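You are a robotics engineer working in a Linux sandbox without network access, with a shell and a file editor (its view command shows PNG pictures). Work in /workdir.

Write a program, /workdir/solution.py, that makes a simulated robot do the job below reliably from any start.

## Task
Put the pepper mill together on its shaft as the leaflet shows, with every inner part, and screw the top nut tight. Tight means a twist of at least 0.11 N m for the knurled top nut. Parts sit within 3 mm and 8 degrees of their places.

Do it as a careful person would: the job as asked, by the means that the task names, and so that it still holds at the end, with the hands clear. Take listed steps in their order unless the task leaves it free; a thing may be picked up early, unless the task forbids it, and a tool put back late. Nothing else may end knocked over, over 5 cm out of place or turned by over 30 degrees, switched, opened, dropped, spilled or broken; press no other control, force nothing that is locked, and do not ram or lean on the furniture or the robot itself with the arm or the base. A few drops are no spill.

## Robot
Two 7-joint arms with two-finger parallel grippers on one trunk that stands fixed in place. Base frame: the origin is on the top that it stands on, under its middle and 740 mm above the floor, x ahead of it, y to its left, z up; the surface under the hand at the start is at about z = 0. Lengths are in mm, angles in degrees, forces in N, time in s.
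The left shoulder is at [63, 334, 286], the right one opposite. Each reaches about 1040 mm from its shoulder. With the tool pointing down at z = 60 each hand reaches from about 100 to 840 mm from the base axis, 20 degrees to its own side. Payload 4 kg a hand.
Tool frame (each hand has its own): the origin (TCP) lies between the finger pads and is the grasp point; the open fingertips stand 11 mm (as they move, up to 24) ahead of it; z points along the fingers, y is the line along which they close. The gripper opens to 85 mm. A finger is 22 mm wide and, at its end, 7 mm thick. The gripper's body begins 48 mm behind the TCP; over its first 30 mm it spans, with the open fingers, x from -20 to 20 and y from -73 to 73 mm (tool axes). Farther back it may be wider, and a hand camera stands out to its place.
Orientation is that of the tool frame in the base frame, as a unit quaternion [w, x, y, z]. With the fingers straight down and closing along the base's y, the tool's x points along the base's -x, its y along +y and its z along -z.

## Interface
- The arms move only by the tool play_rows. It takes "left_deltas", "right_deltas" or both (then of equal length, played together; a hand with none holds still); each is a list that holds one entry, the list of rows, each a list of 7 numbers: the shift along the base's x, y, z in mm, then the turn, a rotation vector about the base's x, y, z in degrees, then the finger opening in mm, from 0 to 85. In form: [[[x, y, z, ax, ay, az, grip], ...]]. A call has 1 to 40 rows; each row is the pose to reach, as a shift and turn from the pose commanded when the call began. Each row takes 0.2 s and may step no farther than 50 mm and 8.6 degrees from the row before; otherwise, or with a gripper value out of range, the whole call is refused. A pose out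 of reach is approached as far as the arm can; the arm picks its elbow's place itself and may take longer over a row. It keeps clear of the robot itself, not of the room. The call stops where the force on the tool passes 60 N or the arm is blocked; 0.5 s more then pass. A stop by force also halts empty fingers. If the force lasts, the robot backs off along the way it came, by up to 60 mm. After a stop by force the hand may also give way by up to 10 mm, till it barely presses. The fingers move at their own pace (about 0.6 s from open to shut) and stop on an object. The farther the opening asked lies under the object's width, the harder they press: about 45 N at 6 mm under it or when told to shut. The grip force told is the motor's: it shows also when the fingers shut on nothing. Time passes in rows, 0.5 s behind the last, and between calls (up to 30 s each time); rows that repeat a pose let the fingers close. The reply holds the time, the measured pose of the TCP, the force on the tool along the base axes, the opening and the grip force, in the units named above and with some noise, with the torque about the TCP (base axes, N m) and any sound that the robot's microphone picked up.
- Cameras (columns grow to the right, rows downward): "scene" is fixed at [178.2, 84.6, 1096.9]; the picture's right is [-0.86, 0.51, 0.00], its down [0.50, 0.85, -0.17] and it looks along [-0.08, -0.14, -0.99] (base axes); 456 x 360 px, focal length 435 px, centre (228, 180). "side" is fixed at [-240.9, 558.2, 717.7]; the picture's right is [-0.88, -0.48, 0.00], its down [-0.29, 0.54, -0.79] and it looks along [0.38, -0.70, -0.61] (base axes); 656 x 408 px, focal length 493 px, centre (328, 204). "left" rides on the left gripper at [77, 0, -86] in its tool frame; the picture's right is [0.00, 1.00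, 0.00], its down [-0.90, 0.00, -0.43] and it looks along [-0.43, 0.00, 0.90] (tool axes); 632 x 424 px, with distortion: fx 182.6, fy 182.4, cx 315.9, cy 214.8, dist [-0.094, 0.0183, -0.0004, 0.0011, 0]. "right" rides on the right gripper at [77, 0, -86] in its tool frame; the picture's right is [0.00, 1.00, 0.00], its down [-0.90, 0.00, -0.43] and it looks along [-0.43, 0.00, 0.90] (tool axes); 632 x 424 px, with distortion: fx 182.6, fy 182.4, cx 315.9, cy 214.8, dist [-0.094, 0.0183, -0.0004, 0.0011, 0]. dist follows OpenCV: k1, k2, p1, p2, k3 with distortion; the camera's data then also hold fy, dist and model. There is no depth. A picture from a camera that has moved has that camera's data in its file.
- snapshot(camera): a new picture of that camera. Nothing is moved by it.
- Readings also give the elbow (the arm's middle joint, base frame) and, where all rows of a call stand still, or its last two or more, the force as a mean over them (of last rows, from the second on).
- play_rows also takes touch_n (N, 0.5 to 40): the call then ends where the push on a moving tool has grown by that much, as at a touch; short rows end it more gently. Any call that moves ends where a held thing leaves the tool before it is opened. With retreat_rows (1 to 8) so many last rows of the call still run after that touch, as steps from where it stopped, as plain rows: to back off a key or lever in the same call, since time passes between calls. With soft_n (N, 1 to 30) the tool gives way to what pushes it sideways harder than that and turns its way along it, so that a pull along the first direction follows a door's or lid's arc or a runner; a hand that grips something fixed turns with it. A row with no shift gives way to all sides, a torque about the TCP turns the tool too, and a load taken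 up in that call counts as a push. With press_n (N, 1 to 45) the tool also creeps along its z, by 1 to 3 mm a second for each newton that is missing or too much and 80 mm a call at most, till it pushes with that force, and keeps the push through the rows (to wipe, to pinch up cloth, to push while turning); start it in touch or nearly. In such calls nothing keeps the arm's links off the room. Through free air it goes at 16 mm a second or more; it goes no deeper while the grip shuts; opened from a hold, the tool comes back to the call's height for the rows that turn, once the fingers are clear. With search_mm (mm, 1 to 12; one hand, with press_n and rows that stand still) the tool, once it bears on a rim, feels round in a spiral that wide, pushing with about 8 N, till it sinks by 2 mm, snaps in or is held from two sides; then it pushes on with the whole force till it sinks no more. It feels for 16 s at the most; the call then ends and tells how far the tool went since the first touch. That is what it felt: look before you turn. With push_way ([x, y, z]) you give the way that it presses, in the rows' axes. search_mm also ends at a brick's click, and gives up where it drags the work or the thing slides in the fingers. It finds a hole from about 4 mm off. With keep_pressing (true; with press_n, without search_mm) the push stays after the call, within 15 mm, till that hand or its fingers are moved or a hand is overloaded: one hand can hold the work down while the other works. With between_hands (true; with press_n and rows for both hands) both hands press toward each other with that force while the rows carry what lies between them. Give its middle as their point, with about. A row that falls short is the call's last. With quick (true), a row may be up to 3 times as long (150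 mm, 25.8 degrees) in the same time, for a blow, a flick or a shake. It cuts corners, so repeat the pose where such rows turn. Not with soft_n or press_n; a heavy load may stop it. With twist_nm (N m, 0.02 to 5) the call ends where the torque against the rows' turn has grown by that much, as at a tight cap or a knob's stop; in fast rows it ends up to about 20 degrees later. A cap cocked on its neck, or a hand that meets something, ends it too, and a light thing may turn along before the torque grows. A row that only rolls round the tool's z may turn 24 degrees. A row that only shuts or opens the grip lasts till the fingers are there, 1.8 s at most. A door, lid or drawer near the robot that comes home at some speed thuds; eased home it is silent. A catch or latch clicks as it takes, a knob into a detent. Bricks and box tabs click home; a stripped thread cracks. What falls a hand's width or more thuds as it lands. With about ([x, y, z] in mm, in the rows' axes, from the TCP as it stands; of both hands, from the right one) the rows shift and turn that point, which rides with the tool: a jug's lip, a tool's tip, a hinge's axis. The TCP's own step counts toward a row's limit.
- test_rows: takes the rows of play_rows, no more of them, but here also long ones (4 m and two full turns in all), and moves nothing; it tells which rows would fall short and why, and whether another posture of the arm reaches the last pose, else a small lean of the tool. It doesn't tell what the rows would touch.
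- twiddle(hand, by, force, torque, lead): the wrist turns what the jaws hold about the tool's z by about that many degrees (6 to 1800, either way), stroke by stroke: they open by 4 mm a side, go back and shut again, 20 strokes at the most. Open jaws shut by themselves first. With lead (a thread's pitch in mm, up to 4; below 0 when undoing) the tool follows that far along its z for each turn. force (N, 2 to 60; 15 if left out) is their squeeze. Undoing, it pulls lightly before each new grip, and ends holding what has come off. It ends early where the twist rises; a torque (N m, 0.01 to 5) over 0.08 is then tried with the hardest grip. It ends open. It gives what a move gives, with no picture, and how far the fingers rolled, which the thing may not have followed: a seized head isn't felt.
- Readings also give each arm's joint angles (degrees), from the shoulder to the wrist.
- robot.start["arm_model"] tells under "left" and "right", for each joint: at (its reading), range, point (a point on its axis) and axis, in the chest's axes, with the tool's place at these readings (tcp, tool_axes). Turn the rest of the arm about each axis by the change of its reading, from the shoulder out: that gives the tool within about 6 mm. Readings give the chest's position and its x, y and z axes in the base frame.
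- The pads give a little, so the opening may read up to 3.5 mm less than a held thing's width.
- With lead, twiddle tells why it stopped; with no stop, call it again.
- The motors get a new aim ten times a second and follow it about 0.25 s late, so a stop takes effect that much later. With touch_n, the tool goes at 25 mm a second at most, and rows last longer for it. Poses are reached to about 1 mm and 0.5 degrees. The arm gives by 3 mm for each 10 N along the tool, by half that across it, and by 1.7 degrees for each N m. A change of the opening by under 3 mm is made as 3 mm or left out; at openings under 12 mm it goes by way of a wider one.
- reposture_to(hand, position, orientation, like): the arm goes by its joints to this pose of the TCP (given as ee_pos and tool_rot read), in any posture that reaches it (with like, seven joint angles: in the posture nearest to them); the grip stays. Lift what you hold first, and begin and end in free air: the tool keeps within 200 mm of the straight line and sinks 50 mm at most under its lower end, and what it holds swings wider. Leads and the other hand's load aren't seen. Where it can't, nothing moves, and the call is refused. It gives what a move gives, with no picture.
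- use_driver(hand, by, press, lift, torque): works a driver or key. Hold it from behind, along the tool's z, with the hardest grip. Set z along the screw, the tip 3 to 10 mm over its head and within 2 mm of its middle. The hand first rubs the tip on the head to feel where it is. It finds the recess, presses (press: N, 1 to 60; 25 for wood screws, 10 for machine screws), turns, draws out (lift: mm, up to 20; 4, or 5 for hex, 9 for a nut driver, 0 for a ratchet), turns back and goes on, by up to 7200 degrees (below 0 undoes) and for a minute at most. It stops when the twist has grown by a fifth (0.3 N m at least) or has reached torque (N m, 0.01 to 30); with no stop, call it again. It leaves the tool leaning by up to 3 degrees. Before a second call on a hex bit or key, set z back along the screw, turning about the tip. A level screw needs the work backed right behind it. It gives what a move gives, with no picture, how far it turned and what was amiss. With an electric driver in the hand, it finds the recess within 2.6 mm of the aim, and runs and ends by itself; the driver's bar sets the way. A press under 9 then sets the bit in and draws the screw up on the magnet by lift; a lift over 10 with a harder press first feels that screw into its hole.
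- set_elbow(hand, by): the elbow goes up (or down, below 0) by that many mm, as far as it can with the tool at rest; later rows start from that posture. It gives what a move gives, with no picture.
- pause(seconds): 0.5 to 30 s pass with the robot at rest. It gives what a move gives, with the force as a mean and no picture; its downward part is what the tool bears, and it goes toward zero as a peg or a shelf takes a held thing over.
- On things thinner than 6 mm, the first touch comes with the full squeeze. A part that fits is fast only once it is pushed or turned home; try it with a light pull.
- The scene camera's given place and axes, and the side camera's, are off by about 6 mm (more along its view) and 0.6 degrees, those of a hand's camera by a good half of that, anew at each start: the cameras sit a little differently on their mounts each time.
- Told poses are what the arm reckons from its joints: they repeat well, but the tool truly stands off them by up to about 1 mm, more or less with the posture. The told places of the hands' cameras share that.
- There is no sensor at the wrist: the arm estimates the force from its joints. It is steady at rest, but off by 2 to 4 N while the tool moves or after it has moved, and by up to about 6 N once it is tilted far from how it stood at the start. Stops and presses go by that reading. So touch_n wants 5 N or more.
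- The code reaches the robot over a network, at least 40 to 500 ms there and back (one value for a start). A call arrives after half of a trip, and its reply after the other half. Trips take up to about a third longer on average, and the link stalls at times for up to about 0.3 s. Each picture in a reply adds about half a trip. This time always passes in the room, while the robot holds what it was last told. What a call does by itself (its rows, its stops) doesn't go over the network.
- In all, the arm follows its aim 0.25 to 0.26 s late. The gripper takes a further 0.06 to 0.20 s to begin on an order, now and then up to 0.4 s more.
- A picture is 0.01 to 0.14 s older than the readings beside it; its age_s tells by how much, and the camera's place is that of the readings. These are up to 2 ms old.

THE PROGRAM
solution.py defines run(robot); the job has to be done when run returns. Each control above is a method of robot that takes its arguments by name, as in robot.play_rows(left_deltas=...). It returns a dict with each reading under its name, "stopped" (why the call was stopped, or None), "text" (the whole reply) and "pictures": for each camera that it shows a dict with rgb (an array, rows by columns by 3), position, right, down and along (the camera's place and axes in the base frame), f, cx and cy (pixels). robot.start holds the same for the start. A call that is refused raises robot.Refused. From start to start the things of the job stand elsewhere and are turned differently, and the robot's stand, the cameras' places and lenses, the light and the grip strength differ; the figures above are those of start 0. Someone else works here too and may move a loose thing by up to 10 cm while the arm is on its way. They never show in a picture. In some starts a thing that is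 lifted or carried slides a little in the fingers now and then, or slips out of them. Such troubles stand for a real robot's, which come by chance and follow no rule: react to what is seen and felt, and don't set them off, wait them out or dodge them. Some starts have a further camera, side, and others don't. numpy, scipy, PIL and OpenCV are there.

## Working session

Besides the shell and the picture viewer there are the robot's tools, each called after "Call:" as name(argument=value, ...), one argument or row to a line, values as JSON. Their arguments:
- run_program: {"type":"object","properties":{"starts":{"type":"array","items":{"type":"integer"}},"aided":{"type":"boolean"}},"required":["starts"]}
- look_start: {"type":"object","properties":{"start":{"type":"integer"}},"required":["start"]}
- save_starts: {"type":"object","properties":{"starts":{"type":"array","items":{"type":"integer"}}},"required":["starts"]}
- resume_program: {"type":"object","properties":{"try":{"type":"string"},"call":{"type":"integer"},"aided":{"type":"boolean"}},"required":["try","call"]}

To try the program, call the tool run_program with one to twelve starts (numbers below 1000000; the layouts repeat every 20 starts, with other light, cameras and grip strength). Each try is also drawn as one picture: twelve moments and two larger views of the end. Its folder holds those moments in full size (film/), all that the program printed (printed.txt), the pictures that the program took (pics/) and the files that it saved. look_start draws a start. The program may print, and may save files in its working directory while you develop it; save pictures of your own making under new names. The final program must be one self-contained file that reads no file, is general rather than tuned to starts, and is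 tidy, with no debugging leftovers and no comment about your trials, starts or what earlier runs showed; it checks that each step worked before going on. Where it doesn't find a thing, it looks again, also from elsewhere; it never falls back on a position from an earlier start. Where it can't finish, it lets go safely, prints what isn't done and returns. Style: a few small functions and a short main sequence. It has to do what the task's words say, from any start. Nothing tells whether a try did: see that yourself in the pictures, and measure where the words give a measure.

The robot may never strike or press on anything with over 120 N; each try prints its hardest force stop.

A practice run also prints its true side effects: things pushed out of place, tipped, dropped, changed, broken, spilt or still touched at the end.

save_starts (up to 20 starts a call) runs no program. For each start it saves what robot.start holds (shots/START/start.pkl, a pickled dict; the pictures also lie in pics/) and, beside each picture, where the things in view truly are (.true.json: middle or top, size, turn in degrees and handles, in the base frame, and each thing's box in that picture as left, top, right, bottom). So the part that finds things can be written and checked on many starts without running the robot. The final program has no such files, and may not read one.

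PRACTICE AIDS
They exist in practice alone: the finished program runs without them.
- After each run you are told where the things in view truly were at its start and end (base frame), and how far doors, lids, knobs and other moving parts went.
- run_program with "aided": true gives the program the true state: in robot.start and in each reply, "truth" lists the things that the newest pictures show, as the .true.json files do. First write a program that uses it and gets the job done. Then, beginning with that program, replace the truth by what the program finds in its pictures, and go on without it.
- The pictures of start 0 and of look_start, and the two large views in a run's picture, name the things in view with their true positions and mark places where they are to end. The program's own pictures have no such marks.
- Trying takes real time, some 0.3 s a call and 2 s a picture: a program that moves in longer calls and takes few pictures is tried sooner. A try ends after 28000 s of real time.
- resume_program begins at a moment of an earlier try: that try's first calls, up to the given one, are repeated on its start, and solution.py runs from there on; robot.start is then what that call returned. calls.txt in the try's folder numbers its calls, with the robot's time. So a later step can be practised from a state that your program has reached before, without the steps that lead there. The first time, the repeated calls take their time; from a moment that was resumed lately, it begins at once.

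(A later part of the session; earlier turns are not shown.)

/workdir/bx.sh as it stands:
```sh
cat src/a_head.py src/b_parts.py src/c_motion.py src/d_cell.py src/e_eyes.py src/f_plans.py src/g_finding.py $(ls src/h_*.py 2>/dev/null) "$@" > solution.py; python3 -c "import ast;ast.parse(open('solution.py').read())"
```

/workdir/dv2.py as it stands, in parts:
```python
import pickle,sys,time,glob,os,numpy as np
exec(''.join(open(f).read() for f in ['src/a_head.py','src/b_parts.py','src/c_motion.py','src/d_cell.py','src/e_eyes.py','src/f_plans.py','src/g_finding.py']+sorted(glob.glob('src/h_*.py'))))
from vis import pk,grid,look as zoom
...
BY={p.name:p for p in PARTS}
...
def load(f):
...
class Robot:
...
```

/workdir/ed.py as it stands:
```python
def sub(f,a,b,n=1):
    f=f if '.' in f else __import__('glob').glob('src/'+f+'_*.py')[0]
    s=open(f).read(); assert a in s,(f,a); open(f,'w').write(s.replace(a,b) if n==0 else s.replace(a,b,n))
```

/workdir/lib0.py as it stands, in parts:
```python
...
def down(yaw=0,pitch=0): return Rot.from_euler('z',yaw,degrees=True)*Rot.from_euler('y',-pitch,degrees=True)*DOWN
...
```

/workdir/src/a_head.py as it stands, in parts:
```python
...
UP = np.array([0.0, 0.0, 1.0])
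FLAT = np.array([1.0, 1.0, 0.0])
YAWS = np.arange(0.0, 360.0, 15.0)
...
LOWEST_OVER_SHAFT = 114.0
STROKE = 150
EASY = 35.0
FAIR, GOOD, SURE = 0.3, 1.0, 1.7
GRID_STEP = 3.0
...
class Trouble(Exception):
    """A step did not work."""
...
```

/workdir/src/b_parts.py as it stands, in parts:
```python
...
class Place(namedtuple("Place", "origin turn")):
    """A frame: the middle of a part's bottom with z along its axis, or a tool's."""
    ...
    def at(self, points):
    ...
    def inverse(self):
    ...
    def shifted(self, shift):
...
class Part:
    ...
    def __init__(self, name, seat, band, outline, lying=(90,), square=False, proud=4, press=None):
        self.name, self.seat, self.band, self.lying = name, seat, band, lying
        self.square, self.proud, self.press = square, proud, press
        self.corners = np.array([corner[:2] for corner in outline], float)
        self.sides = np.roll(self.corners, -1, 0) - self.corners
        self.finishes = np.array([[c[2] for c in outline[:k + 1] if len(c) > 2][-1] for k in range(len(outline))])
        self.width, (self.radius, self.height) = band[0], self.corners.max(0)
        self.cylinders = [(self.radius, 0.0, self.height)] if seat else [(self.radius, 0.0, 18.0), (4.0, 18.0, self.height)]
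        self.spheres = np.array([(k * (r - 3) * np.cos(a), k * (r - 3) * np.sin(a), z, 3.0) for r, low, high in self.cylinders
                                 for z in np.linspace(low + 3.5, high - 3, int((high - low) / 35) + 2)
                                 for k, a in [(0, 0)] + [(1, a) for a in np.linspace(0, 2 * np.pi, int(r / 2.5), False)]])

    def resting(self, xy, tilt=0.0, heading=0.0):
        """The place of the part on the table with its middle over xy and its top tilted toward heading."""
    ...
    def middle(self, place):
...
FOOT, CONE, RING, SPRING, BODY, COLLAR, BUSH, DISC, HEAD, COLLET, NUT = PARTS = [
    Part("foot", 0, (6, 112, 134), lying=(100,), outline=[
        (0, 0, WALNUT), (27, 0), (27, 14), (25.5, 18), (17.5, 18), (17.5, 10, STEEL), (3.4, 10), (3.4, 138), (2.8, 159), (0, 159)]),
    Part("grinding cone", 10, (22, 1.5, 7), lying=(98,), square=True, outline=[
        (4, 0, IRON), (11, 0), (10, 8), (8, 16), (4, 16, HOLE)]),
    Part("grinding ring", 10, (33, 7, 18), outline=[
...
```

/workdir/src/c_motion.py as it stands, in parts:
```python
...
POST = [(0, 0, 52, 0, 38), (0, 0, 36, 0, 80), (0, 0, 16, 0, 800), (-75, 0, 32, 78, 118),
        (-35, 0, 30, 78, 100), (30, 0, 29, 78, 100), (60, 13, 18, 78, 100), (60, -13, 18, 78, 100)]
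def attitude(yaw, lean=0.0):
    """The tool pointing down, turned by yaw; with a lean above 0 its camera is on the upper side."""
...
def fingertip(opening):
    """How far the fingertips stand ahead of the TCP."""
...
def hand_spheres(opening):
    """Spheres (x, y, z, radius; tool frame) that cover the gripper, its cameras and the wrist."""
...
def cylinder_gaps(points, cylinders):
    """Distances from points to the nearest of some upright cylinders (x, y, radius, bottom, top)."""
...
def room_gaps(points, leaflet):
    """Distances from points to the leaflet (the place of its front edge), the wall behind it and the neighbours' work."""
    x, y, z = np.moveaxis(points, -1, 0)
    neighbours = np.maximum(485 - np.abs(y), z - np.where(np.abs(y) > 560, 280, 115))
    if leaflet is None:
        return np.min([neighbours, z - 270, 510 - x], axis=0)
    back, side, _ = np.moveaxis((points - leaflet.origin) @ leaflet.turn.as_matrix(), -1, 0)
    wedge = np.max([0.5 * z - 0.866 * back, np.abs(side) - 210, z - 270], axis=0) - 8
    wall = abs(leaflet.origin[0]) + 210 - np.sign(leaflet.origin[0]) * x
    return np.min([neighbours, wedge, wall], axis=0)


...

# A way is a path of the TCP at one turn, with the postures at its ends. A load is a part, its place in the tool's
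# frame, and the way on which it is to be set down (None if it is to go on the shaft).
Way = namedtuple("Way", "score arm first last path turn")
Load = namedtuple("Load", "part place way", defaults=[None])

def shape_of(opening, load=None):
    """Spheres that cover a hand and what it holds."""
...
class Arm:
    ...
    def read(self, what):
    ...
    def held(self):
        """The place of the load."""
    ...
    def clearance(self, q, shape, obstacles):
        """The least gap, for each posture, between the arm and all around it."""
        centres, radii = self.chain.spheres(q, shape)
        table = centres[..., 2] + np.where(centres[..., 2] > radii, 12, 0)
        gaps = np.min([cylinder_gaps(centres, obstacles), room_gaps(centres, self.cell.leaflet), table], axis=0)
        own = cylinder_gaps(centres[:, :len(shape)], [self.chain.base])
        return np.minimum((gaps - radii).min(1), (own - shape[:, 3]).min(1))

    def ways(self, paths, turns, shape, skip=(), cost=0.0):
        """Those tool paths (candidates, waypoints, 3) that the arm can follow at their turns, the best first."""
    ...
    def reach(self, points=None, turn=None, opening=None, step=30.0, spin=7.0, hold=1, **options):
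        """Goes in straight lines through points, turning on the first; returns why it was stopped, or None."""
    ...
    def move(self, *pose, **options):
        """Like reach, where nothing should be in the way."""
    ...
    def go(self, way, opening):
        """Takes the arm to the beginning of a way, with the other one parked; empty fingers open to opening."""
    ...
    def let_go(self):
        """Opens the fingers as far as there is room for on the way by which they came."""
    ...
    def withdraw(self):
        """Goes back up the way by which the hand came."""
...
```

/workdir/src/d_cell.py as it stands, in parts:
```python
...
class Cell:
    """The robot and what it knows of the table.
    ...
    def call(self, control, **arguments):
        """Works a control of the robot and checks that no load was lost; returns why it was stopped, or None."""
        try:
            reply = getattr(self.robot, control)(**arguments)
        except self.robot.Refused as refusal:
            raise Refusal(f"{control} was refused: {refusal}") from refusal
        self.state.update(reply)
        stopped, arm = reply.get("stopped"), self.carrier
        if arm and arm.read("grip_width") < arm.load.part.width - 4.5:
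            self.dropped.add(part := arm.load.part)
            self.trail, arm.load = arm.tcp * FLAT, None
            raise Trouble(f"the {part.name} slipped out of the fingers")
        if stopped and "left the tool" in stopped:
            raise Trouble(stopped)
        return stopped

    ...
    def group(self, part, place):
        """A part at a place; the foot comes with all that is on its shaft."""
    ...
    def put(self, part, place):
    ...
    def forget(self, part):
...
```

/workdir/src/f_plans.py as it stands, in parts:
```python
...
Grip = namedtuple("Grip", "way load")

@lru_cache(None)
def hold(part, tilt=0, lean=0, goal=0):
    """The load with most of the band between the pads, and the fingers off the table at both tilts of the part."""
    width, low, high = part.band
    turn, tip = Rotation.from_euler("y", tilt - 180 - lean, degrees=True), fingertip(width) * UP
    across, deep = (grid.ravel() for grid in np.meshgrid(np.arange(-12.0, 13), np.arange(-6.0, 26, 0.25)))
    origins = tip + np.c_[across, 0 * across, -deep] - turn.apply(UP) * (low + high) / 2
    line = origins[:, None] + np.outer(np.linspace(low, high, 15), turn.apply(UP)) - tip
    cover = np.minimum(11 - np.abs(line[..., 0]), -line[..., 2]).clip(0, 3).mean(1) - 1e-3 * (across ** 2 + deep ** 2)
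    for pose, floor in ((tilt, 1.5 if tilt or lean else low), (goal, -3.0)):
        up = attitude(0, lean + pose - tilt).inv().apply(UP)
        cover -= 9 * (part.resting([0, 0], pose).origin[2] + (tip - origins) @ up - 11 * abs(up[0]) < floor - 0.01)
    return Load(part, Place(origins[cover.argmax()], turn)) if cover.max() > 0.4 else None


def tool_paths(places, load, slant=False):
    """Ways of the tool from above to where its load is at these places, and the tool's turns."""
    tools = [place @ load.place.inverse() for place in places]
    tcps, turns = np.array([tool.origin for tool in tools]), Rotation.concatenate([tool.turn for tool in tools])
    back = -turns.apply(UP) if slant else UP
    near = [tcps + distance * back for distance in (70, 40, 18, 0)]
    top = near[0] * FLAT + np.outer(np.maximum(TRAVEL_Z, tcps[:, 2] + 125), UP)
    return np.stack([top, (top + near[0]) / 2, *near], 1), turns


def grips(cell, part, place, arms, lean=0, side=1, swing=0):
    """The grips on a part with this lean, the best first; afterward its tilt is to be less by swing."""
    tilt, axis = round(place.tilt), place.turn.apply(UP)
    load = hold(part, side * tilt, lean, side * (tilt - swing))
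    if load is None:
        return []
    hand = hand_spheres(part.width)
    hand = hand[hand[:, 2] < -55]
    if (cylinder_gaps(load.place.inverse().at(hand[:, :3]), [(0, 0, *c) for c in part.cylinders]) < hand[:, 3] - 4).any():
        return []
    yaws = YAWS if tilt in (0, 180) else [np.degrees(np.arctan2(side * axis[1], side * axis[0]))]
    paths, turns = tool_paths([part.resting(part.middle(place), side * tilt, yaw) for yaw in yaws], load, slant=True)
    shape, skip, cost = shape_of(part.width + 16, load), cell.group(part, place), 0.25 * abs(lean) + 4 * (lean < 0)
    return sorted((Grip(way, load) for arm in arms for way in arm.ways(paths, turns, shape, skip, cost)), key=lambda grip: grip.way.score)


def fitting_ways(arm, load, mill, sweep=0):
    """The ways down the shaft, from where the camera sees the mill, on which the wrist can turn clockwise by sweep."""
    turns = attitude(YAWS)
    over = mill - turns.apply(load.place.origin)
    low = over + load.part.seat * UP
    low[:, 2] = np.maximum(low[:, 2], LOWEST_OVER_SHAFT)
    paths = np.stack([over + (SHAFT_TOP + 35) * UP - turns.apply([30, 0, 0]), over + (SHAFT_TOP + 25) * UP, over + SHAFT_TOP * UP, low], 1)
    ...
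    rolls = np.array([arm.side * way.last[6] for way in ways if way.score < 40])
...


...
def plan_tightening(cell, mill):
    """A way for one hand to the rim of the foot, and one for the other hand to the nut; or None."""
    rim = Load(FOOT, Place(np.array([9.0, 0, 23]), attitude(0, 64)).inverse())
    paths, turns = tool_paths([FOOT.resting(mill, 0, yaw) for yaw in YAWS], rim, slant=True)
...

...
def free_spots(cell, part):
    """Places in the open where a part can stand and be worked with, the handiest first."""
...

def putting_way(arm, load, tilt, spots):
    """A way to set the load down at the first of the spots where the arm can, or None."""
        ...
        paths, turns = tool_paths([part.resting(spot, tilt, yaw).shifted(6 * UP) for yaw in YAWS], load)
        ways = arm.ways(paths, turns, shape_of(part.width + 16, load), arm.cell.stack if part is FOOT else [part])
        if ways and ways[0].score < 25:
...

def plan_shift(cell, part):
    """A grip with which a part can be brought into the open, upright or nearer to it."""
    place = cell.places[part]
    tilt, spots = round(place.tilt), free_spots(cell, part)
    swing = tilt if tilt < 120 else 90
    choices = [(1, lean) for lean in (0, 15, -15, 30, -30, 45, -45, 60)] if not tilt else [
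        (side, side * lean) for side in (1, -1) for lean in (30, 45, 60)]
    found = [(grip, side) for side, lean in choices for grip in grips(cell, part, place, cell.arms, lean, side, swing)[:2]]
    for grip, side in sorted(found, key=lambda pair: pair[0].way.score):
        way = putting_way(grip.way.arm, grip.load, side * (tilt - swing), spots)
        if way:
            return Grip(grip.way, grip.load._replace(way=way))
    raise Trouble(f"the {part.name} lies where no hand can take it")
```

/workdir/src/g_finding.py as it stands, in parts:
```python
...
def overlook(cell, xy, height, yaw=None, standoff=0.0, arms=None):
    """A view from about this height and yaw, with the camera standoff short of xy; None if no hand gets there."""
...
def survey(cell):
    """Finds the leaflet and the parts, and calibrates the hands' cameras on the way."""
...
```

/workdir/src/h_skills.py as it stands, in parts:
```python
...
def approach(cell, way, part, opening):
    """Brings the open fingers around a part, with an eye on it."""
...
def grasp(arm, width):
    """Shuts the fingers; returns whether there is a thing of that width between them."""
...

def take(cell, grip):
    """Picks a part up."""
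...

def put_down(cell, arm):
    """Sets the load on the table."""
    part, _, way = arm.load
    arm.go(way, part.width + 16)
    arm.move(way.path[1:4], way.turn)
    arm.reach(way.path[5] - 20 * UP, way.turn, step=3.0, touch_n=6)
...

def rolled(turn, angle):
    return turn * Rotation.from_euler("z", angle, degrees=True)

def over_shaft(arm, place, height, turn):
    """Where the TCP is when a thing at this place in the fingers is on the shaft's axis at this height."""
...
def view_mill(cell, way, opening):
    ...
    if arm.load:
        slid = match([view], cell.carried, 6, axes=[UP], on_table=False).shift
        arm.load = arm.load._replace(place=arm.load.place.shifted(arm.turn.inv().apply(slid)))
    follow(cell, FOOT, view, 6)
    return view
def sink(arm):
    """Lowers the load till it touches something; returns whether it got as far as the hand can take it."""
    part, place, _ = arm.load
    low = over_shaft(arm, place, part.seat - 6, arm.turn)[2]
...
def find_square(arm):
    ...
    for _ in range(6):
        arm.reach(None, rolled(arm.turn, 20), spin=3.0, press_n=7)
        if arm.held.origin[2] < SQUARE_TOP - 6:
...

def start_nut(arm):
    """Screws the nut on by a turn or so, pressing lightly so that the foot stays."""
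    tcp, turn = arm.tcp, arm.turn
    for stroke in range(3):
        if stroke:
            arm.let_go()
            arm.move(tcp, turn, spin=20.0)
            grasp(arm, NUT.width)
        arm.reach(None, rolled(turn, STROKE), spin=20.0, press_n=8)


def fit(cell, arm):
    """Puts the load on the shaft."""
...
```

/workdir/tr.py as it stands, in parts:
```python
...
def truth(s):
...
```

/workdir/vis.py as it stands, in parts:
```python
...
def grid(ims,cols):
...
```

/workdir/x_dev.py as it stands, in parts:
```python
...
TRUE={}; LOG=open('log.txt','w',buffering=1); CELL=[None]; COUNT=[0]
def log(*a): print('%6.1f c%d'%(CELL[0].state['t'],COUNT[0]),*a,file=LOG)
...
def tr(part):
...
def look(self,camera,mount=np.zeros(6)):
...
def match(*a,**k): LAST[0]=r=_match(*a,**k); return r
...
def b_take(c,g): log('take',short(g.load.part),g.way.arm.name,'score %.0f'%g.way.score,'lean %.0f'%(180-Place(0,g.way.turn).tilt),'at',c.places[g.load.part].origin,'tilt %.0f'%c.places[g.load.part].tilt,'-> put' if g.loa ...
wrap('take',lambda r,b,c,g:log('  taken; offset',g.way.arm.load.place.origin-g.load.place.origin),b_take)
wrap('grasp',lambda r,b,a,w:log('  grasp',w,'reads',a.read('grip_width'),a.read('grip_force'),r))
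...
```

View /workdir/v/a.png

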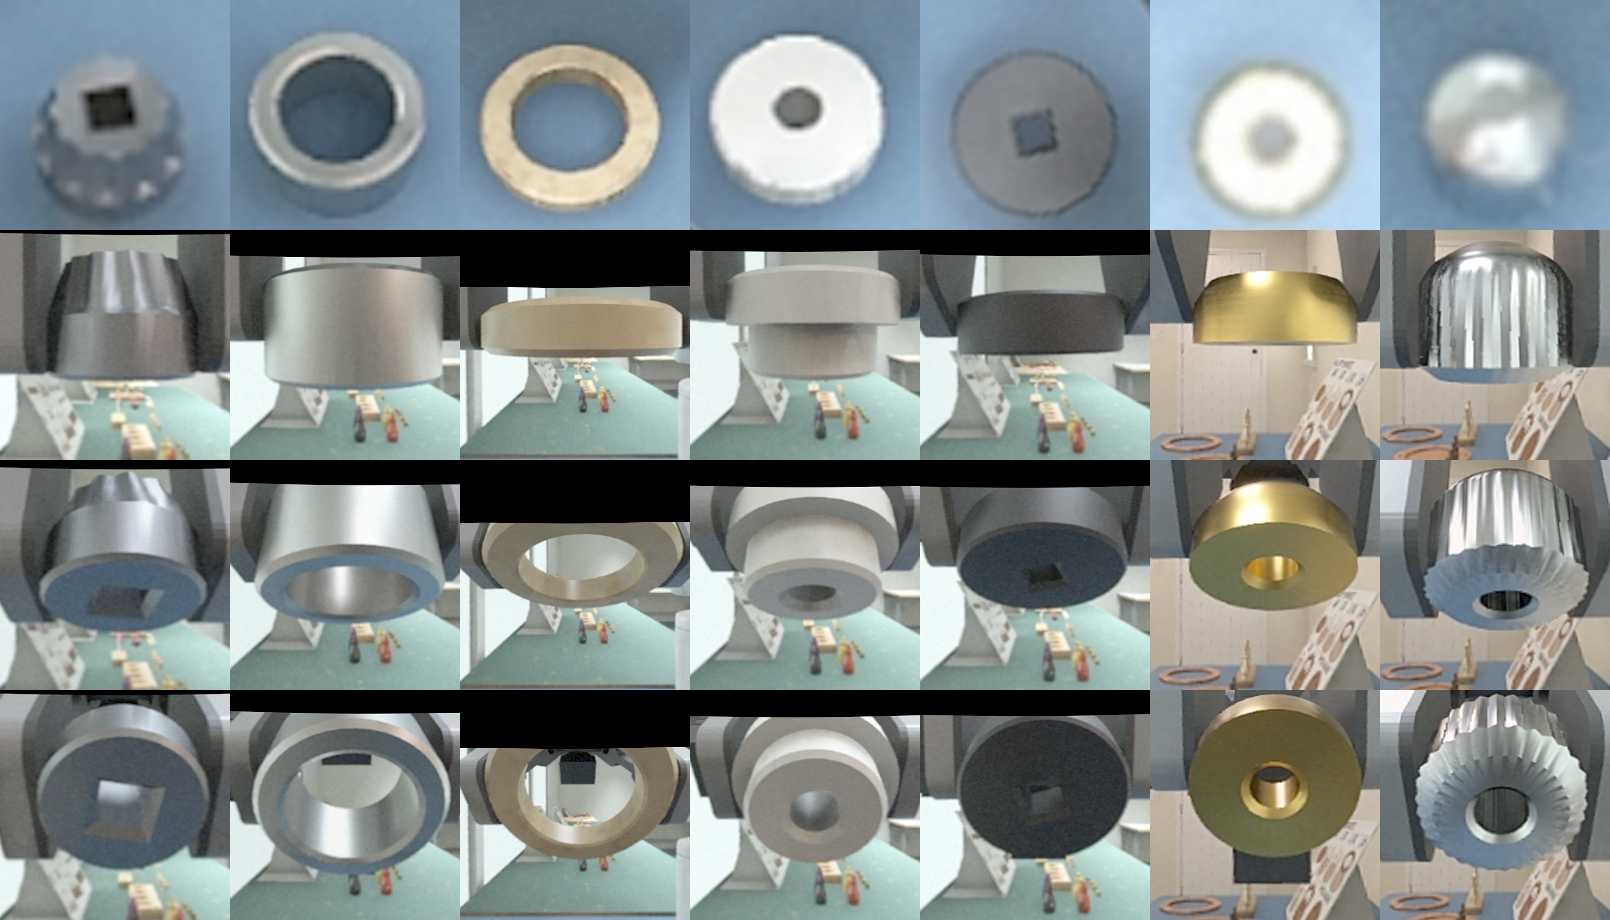

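```bash
cd /workdir; python3 - <<'EOF'
from ed import sub
s=open('src/f_plans.py').read()
i=s.index('def plan_shift')
s=s[:i]+'''def plan_shift(cell, part):
    """A grip with which a part can be brought into the open, and if possible turned toward upright."""
    place = cell.places[part]
    tilt, spots = round(place.tilt), free_spots(cell, part)
    sides, swing = (1, -1) if tilt else (1,), tilt if tilt < 120 else 90
    turning = [(side, side * lean, swing) for side in sides for lean in (30, 45, 60) if swing]
    plain = [(side, lean, 0) for side in sides[:1 + (tilt < 180)] for lean in (0, 15, -15, 30, -30, 45, -45, 60)]
    for choices, limit in ((turning, 2 * EASY), (plain + turning, np.inf)):
        found = [(grip, side * (tilt - swing)) for side, lean, swing in choices
                 for grip in grips(cell, part, place, cell.arms, lean, side, swing)[:2] if grip.way.score < limit]
        for grip, goal in sorted(found, key=lambda pair: pair[0].way.score):
            way = putting_way(grip.way.arm, grip.load, goal, spots)
            if way:
                return Grip(grip.way, grip.load._replace(way=way))
    raise Trouble(f"the {part.name} lies where no hand can take it")
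'''
open('src/f_plans.py','w').write(s)
EOF
cat > mock.py <<'EOF'
from dv2 import *
from tr import truth
def cell_of(k):
    c=Cell(Robot(k)); T=list(truth(k).values()); c.leaflet=None
    for t in T:
        if t['name']=='leaflet':
            R=Rotation.from_euler('z',t['yaw']+90,degrees=True); c.leaflet=Place(np.r_[t['centre'][:2],0]-R.apply([96,0,0]),R)
        for part in PARTS:
            if t['name'].split()[-1]==part.name.split()[-1] and abs(t['centre'][1])<480: c.places[part]=part.resting(np.array(t['centre'],float))
    if c.leaflet is None:
        R=Rotation.from_euler('z',175,degrees=True); c.leaflet=Place(np.array([-255,90,0])-R.apply([96,0,0]),R)
    for a in c.arms: c.state[a.name+'_joint angles']=a.rest
    return c
EOF
cat > t.py <<'EOF'
from mock import *
import __main__
rng=np.random.default_rng(0); c=cell_of(7); part=BY[sys.argv[1]]; tilt=int(sys.argv[2]); print(c.leaflet.origin)
for p in PARTS[1:]: del c.places[p]
c.places[part]=part.resting(np.array([240,0.])); sp=free_spots(c,part); import dv2; dv2.free_spots=lambda c,p:sp
for x in range(380,-141,-65):
    row=''
    for y in range(455,-30,-65):
        s=''
        for h in (0,45,90,135) if tilt%180 else (0,):
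            c.places[part]=part.resting(np.array([x,-y],float),tilt,h)
            if cylinder_gaps(np.array([[x,-y,5.]]),POST+[a.chain.base for a in c.arms])[0]<part.radius: s+='#'; continue
            try:
                g=plan_shift(c,part); t=(Place(0*UP,g.load.way.turn)@g.load.place).tilt; s+='T' if abs(t-tilt)>20 else 'm'
            except Trouble: s+='.'
        row+=s+' '
    print('%5d'%x,row,flush=True)
EOF
(time python3 t.py spring 90 > v/o1.txt) 2>&1 | grep real & python3 t.py collet 180; wait; cat v/o1.txt
```

```text
[392.23 -86.7    0.  ]
  380 T T T m m . . . 
  315 T T T T T T T m 
  250 m T T T T T T T 
  185 T T T T m T m T 
  120 T T m m T T T T 
   55 . . # T T T m # 
  -10 T T m T T T . # 
  -75 T T T T T T T m 
 -140 T T T T T T T T 
real	2m18.736s
[392.23 -86.7    0.  ]
  380 ..T. .mTm mmmT m..T m... .... .... .... 
  315 .TT. TTTm mmTT mmTT mmTT mmTT mmTT mmTm 
  250 .TT. TTT. mTTm mmTT TTTT mTTm TTTT mTmm 
  185 .TT. .TT. TTTm TTTm TTTm TTTm TTmm TTmm 
  120 .T.. .... .... TTTT TTTm TTmm TTmm Tm.m 
   55 .... .... #### .T.T TT.T TT.m T..m #### 
  -10 ...T m... ...T mT.T TT.T T... .... #### 
  -75 ...T m.TT ...T mTTT T.mT Tm.m mm.. .... 
 -140 ...T m.TT ..TT mTTT TmTT TmmT mmmT mm.T 
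```

```bash
cd /workdir; python3 - <<'EOF'
from ed import sub
s=open('src/f_plans.py').read()
i=s.index('@lru_cache(None)\ndef hold'); j=s.index('def tool_paths')
s=s[:i]+'''@lru_cache(None)
def hold(part, tilt=0, lean=0, goal=0, endwise=False):
    """The load with most of the band between the pads, and the fingers off the table at both tilts of the part."""
    width, low, high = part.ends if endwise else part.band
    turn, tip = attitude(0, lean).inv() * part.resting([0, 0], tilt, 90 * endwise).turn, fingertip(width) * UP
    across, deep = (grid.ravel() for grid in np.meshgrid(np.arange(-12.0, 13), np.arange(-6.0, 26, 0.25)))
    origins = tip + np.c_[across, 0 * across, -deep] - turn.apply(UP) * (low + high) / 2
    line = origins[:, None] + np.outer(np.linspace(low, high, 15), turn.apply(UP)) - tip
    cover = np.minimum(11 - np.abs(line[..., 0]), -line[..., 2]).clip(0, 3).mean(1) - 1e-3 * (across ** 2 + deep ** 2)
    for pose, floor in ((tilt, 1.5 if tilt or lean else low), (goal, -3.0)):
        up = attitude(0, lean + pose - tilt).inv().apply(UP)
        cover -= 9 * (part.resting([0, 0], pose).origin[2] + (tip - origins) @ up - 11 * abs(up[0]) < floor - 0.01)
    return Load(part, Place(origins[cover.argmax()], turn), width) if cover.max() > 0.4 else None


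'''+s[j:]
i=s.index('def grips'); j=s.index('def fitting_ways')
s=s[:i]+'''def grips(cell, part, place, arms, lean=0, side=1, swing=0, endwise=False):
    """The grips on a part with this lean, the best first; afterward its tilt is to be less by swing."""
    tilt, axis = round(place.tilt), side * place.turn.apply(UP)
    load = hold(part, side * tilt, lean, side * (tilt - swing), endwise)
    if load is None or load.width > 60:
        return []
    hand = hand_spheres(load.width)
    hand = hand[hand[:, 2] < -55]
    if (cylinder_gaps(load.place.inverse().at(hand[:, :3]), [(0, 0, *c) for c in part.cylinders]) < hand[:, 3] - 4).any():
        return []
    skews, pivot = np.arange(-24, 25, 12) if tilt % 180 else YAWS, np.mean((part.ends if endwise else part.band)[1:]) * UP
    places = [part.resting([0, 0], side * tilt, np.degrees(np.arctan2(axis[1], axis[0])) + skew) for skew in skews]
    paths, turns = tool_paths([each.shifted((place.at(pivot) - each.at(pivot)) * FLAT) for each in places], load, slant=True)
    shape, skip = shape_of(load.width + 16, load), cell.group(part, place)
    cost = 0.25 * abs(lean) + 4 * (lean < 0) + 0.6 * np.abs(skews) * bool(tilt % 180)
    return sorted((Grip(way, load) for arm in arms for way in arm.ways(paths, turns, shape, skip, cost)), key=lambda grip: grip.way.score)


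'''+s[j:]
i=s.index('def plan_shift')
s=s[:i]+'''def plan_shift(cell, part):
    """A grip with which a part can be brought into the open, and if possible turned toward upright."""
    place = cell.places[part]
    tilt, spots = round(place.tilt), free_spots(cell, part)
    sides = (1, -1) if tilt % 180 else (1,)
    turning = [(side * lean, side, tilt if tilt < 120 else 90, False) for side in (1, -1) for lean in (30, 45, 60) if tilt]
    plain = list(product((0, 15, -15, 30, -30, 45, -45, 60), sides, [0], (False, True)[:len(sides)]))
    for choices, limit in ((turning, 1.3 * EASY), (plain + turning, np.inf)):
        found = [(grip, side * (tilt - swing)) for lean, side, swing, endwise in choices
                 for grip in grips(cell, part, place, cell.arms, lean, side, swing, endwise)[:2] if grip.way.score < limit]
        for grip, goal in sorted(found, key=lambda pair: pair[0].way.score):
            way = putting_way(grip.way.arm, grip.load, goal, spots)
            if way:
                return Grip(grip.way, grip.load._replace(way=way))
    raise Trouble(f"the {part.name} lies where no hand can take it")
'''
s=s.replace("shape_of(part.width + 16, load), arm.cell.stack","shape_of(load.width + 16, load), arm.cell.stack")
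s=s.replace("attitude(0, 64)).inverse())","attitude(0, 64)).inverse(), 2 * FOOT.radius)")
open('src/f_plans.py','w').write(s)
sub('c','''A load is a part, its place in the tool's
# frame, and the way on which''','''A load is a part, its place in the tool's
# frame, its width between the pads, and the way on which''')
sub('c','"part place way"','"part place width way"')
sub('b','''        self.cylinders =''','''        self.ends = self.height, self.height / 2, self.height / 2
        self.cylinders =''')
sub('d','arm.load.part.width - 4.5','arm.load.width - 4.5')
EOF
(time python3 t.py spring 90 > v/o1.txt) 2>&1 | grep real & python3 t.py body 92; wait; cat v/o1.txt
```

```text
[392.23 -86.7    0.  ]
  380 .... .... .... .... .... .... .... .... 
  315 .... .... .... .... .... .... .... .... 
  250 .... .... .... .... .... .... .... .... 
  185 .... .... .... .... .... .... .... .... 
  120 .... .... #### .... .... .... .... .... 
   55 .... #### #### #### .... .... .... #### 
  -10 .... .... #### .... .... .... #### #### 
  -75 .... .... .... .... .... .... .... #### 
real	3m29.654s
 -140 .... .... .... .... .... .... .... .... 
[392.23 -86.7    0.  ]
  380 mmTT mmTT mmmT mmmm m.mm ..m. .... .... 
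  315 mmTT TTTT mTTT mTTT mTTT mTTT mmTT mTTT 
  250 mTTm TTTT TTTT TTTT TTTT TTTT TTTT TTTT 
  185 mTTm TTTm TTTm TTTT TTTT TTTT TTTT TTTT 
  120 .m.m TTmm mmm. TTTT TTTT TTTT TTmm TTmm 
   55 .... .... #### mmmT TTTT TTmm TTmm #### 
  -10 mm.T mmmT mmmT mTTT TTmT TTmT .... #### 
  -75 mmTT mmTT mmTT mTTT TTTT TTmT mmmm m.mm 
 -140 mmTT mmTT mTTT TTTT TTTT TmTT mmTT mmTT 
```

```bash
cd /workdir; python3 - <<'EOF'
from ed import sub
sub('c','''        table = centres[..., 2] + np.where(centres[..., 2] > radii, 12, 0)
''','''        table = centres[..., 2] + np.where((centres[..., 2] > radii) | (radii == GRAIN), 14, 0)
''')
sub('c','''        """The least gap, for each posture, between the arm and all around it."""''','''        """The least gap, for each posture, between the arm and all around it; only a load may touch the table."""''')
sub('c','z - 270], axis=0) - 8','z - 270], axis=0) - 3')
sub('b','''(k * (r - 3) * np.cos(a), k * (r - 3) * np.sin(a), z, 3.0) for r, low, high in self.cylinders
                                 for z in np.linspace(low + 3.5, high - 3, int((high - low) / 35) + 2)''','''(k * (r - GRAIN) * np.cos(a), k * (r - GRAIN) * np.sin(a), z, GRAIN) for r, low, high in self.cylinders
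                                 for z in np.linspace(low + GRAIN, high - GRAIN, int((high - low) / 35) + 2)''')
sub('a','STROKE = 150\n','STROKE = 150\nGRAIN = 3.0\n')
s=open('t.py').read().replace('range(380,-141,-65)','range(380,-141,-104)').replace('range(455,-30,-65)','range(455,-30,-91)').replace('(0,45,90,135)','(0,90,180,270)')
open('t.py','w').write(s)
EOF
(python3 t.py spring 90; python3 t.py 'grinding cone' 98;  python3 t.py 'guide bush' 68; python3 t.py head 130; python3 t.py foot 100 ) > v/o1.txt 2>&1 & (python3 t.py body 92; python3 t.py 'top nut' 90; python3 t.py head 82; python3 t.py collar 90;python3 t.py head 180) > v/o2.txt 2>&1; wait; paste v/o1.txt v/o2.txt
```

```text
[392.23 -86.7    0.  ]	[392.23 -86.7    0.  ]
  380 mTmm mTTm mmTm mmTm mmmm .... 	  380 .... mTTm .m.T ...m .... .... 
  276 mTmm TTmm TTTT TTTT TTTT mTTT 	  276 .... TTmm TTmm TTmT TTTT TTTT 
  172 mTmm TTmm TTmm TTmm TTmT TTmT 	  172 .... TTmm TTmm TTTm TTmm TmmT 
   68 .... #### mmm. TTTm TmmT Tmmm 	   68 .... #### #### TTTm Tmmm #### 
  -36 mTmm mTTm mTTm TmTm mmTm #### 	  -36 .... mTTm mTTm T.Tm m.T. #### 
 -140 mTmm mTTm TTTT TTTT TmTT mTTT 	 -140 .... mTTm mTTm TTTT TmTm mmTm 
[392.23 -86.7    0.  ]	[392.23 -86.7    0.  ]
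  380 mTmm mTmm mmmm mmmm mmmm .... 	  380 mTmm mTTm mmTm mmTm mmTm .... 
  276 mTmm mTmm mTmm mTmm mTmT mTmT 	  276 mTmm TTmm TTTT TTTT TTTT TTTT 
  172 mTmm mTmm mTmm mTmm mTmm mmmm 	  172 mTmm TTmm TTmm TTmm TTmT TTmT 
   68 .... #### #### TmTm Tmmm mmmm 	   68 .... #### #### TTTm TmmT Tmmm 
  -36 mTmm mTTm mTTm TmTm mmTm #### 	  -36 mTmm mTTm mTTm TmTm mmTm #### 
 -140 mTmm mTmm TTTm TTTm TmTT mmTm 	 -140 mTmm mTTm TTTT TTTT TmTT mTTT 
[392.23 -86.7    0.  ]	[392.23 -86.7    0.  ]
  380 mTmm mTTm mmTm mmTm ..T. .... 	  380 mTmm mTTm mmTm .m.m .... .... 
  276 mTmm TTmm TTTT TTTT TTTT TTTT 	  276 mTmm TTmm TTTT TTTT TTTT TTTT 
  172 mTmm TTmm TTmm TTmm TTmT TTmT 	  172 mTmm TTmm TTmm TTmm TTmT TTmT 
   68 .... #### #### TTTm Tmmm mmmm 	   68 .... #### #### TTTm TmmT #### 
  -36 mTmm mTTm mTTm TTTm mmTm #### 	  -36 .m.m mmTm mTTm TTTm mmTm #### 
 -140 mTmm mTTm TTTT TTTT TmTT mTTT 	 -140 mTmm mTTm TTTT TTTT TmTT mTTT 
[392.23 -86.7    0.  ]	[392.23 -86.7    0.  ]
  380 m.m. mTTm mmmm m..m .... .... 	  380 mTmm mTTm mmTm mmTm m.T. .... 
  276 m.m. TTmm TTmT TTTT TTTT TTTT 	  276 mTmm TTmm TTTT TTTT TTTT TTTT 
  172 m.m. TTmm TTmm TTmm TTmT TTmT 	  172 mTmm TTmm TTmm TTmm TTmT TTmT 
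   68 .... #### #### TTTm Tmmm #### 	   68 .... #### #### TTTm TmmT #### 
  -36 .... mmTm mTTm TmTm mmmm #### 	  -36 mTmm mmTm mTTm TmTm mmTm #### 
 -140 m.m. mTTm mTTm TTTT TmTT mTTT 	 -140 mTmm mTTm TTTT TTTT TmTT mTTT 
<string>:149: RuntimeWarning: invalid value encountered in sqrt	[392.23 -86.7    0.  ]
[392.23 -86.7    0.  ]	  380 T T . . . . 
  380 .... mTTm .m.T ...m .... .... 	  276 T T T T T T 
  276 .... TTmm TTmm TTmT TTTT TTTT 	  172 T T T T T T 
  172 .... TT.m TTmm TTTm TTmm TTmT 	   68 . # # T T # 
   68 .... #### #### TTTm Tmmm #### 	  -36 m T T T T # 
  -36 .... .TT. ..m. T.Tm T.T. #### 	 -140 T T T T T T 
 -140 .... mTTm mTTm TTTT TTTm mmmm 	
```

```bash
cd /workdir; python3 - <<'EOF'
from ed import sub
s=open('src/f_plans.py').read()
s=s.replace('''    load = hold(part, side * tilt, lean, side * (tilt - swing), endwise)
    if load is None or load.width > 60:
        return []
''','''    load = hold(part, side * tilt, lean, side * (tilt - swing), endwise)
    if load is None:
        return []
''')
i=s.index('def putting_way')
s=s[:i]+'''def shifting_grips(cell, part, place, choices, limit):
    """The best grips of each choice (lean, side, swing, endwise), with the tilt at which they are to set the part down."""
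    found = [(grip, side * (round(place.tilt) - swing)) for lean, side, swing, endwise in choices
             for grip in grips(cell, part, place, cell.arms, lean, side, swing, endwise)[:2] if grip.way.score < limit]
    return sorted(found, key=lambda pair: pair[0].way.score)


def turning_grips(cell, part, place, limit=1.3 * EASY):
    """The grips that turn a fallen part upright, or onto its side if it is upside down."""
    tilt = round(place.tilt)
    choices = [(side * lean, side, tilt if tilt < 120 else 90, False) for side in (1, -1) for lean in (30, 45, 60) if tilt]
    return shifting_grips(cell, part, place, choices, limit)


def putting_way(arm, load, tilt, spots):
    """A way to set the load down at one of the spots, so that it can be turned further if it is tilted; or None."""
    cell, part = arm.cell, load.part
    crosswise = 8 * np.abs(np.cos(np.radians(YAWS))) * bool(tilt % 180)
    for spot in spots:
        paths, turns = tool_paths([part.resting(spot, tilt, yaw).shifted(6 * UP) for yaw in YAWS], load)
        for way in arm.ways(paths, turns, shape_of(load.width + 16, load), cell.stack if part is FOOT else [part], crosswise)[:3]:
            if way.score < 30 and (not tilt or turning_grips(cell, part, Place(way.path[-1], way.turn) @ load.place)):
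                return way


def plan_shift(cell, part):
    """A grip with which a part can be brought into the open, and if possible turned toward upright."""
    place, spots = cell.places[part], free_spots(cell, part)
    lying = round(place.tilt) % 180 > 0
    plain = product((0, 15, -15, 30, -30, 45, -45, 60), {1, 1 - 2 * lying}, [0], {False, lying and part.height < 60})
    for grip, goal in turning_grips(cell, part, place) + shifting_grips(cell, part, place, plain, np.inf):
        way = putting_way(grip.way.arm, grip.load, goal, spots)
        if way:
            return Grip(grip.way, grip.load._replace(way=way))
    raise Trouble(f"the {part.name} lies where no hand can take it")
'''
open('src/f_plans.py','w').write(s)
s=open('src/h_skills.py').read()
i=s.index('def take'); j=s.index('def put_down')
s=s[:i]+'''def find_in_fingers(arm, view, way, reach):
    """Brings the load's place in the fingers up to date, along one way."""
    shift = match([view], arm.cell.carried, reach, axes=[way], on_table=False).shift
    arm.load = arm.load._replace(place=arm.load.place.shifted(arm.turn.inv().apply(shift)))


def take(cell, grip):
    """Picks a part up."""
    way, load = grip
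    arm, part = way.arm, load.part
    approach(cell, way, part, load.width + 16)
    cell.forget(part)
    if not grasp(arm, load.width):
        raise Trouble(f"the {part.name} is not between the fingers")
    arm.load = load
    if not load.way:
        find_in_fingers(arm, arm.look(), arm.turn.apply([1, 0, 0]), 4)
    arm.withdraw()


'''+s[j:]
s=s.replace('''    part, _, way = arm.load
    arm.go(way, part.width + 16)
''','''    part, _, width, way = arm.load
    arm.go(way, width + 16)
''').replace("part, place, _ = arm.load","part, place = arm.load[:2]")
s=s.replace('''        slid = match([view], cell.carried, 6, axes=[UP], on_table=False).shift
        arm.load = arm.load._replace(place=arm.load.place.shifted(arm.turn.inv().apply(slid)))
''','''        find_in_fingers(arm, view, UP, 6)
''')
i=s.index('def rolled'); j=s.index('def over_shaft')
s=s[:i]+'''def roll(arm, angle, spin, force):
    """Turns the hand clockwise about the shaft while it presses down."""
    pivot = (arm.held.origin - arm.tcp) * FLAT if arm.load else np.zeros(3)
    arm.reach(None, arm.turn * Rotation.from_euler("z", angle, degrees=True), spin=spin, press_n=force, about=pivot.tolist())


'''+s[j:]
s=s.replace("arm.reach(None, rolled(arm.turn, 20), spin=3.0, press_n=7)","roll(arm, 20, 3.0, 7)")
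i=s.index('def start_nut'); j=s.index('def fit(')
s=s[:i]+'''def start_nut(arm):
    """Screws the nut on by a good turn, pressing lightly so that the foot stays."""
    tcp, turn = np.r_[arm.held.origin[:2], arm.tcp[2]], arm.turn
    for stroke in range(3):
        if stroke:
            arm.let_go()
            arm.move(tcp, turn, spin=8.0)
            grasp(arm, NUT.width)
        roll(arm, STROKE, 8.0, 8)


'''+s[j:]
open('src/h_skills.py','w').write(s)
EOF
cat > x5.py <<'EOF'
def true_place(part):
    t=TRUE[part]; tilt=t['tilt']
    return t,tilt
def run(robot):
    cell=Cell(robot); survey(cell)
    def views(part):
        m=part.middle(cell.places[part])
        for h,yaw,so in ((118,120,10),(118,240,10),(125,180,70)): overlook(cell,m,h,yaw,so)
        log('DATA',tr(part))
    def refresh(part,axis):
        overlook(cell,cell.trail,300,standoff=20); t=TRUE[part]; log('now',tr(part),'expected',axis)
        tilt=min((0,180,*part.lying),key=lambda a:abs(a-t['tilt'])); h=t['yaw']+90
        if np.cos(np.radians(h))*axis[0]+np.sin(np.radians(h))*axis[1]<0: h+=180
        cell.put(part,part.resting(np.array(t['centre']),tilt,h))
    order=[RING,COLLAR,DISC,COLLET,NUT,CONE,BUSH,HEAD,BODY]
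    for part in order:
        for step in range(7):
            try:
                place=cell.places[part]; tilt=round(place.tilt)
                inside=np.hypot(place.origin[0]-220,place.origin[1]*0.6)<150
                if inside: views(part)
                if tilt==180 or (tilt and part is BODY) or step>4:
                    break
                swing=-90 if tilt==0 else tilt-180
                found=shifting_grips(cell,part,place,[(-side*lean,side,swing,False) for side in (1,-1) for lean in (30,45,60)],50) if inside else []
                spots=free_spots(cell,part); plan=None
                for grip,goal in found:
                    way=putting_way(grip.way.arm,grip.load,goal,spots)
                    if way: plan=Grip(grip.way,grip.load._replace(way=way)); break
                if not plan:
                    if tilt: log('no plan'); break
                    plan=plan_shift(cell,part)
                take(cell,plan); arm=plan.way.arm; axis=(plan.load.way.turn*plan.load.place.turn).apply(UP)
                cell.dropped.add(part); put_down(cell,arm); refresh(part,axis)
            except Trouble as e:
                log('T',e)
                for a in cell.arms:
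                    if a.load: a.let_go()
                try: refresh(part,UP)
                except Trouble as e: log('TT',e); break
EOF
sed -i "s/wrap('take',lambda r,b,c,g:log('  taken; offset',g.way.arm.load.place.origin-g.load.place.origin),b_take)/wrap('take',lambda r,b,c,g:g.load.way or log('  taken; offset',g.way.arm.load.place.origin-g.load.place.origin),b_take)/" x_dev.py
sh bx.sh x_dev.py x5.py
```

```text
(no output)
```

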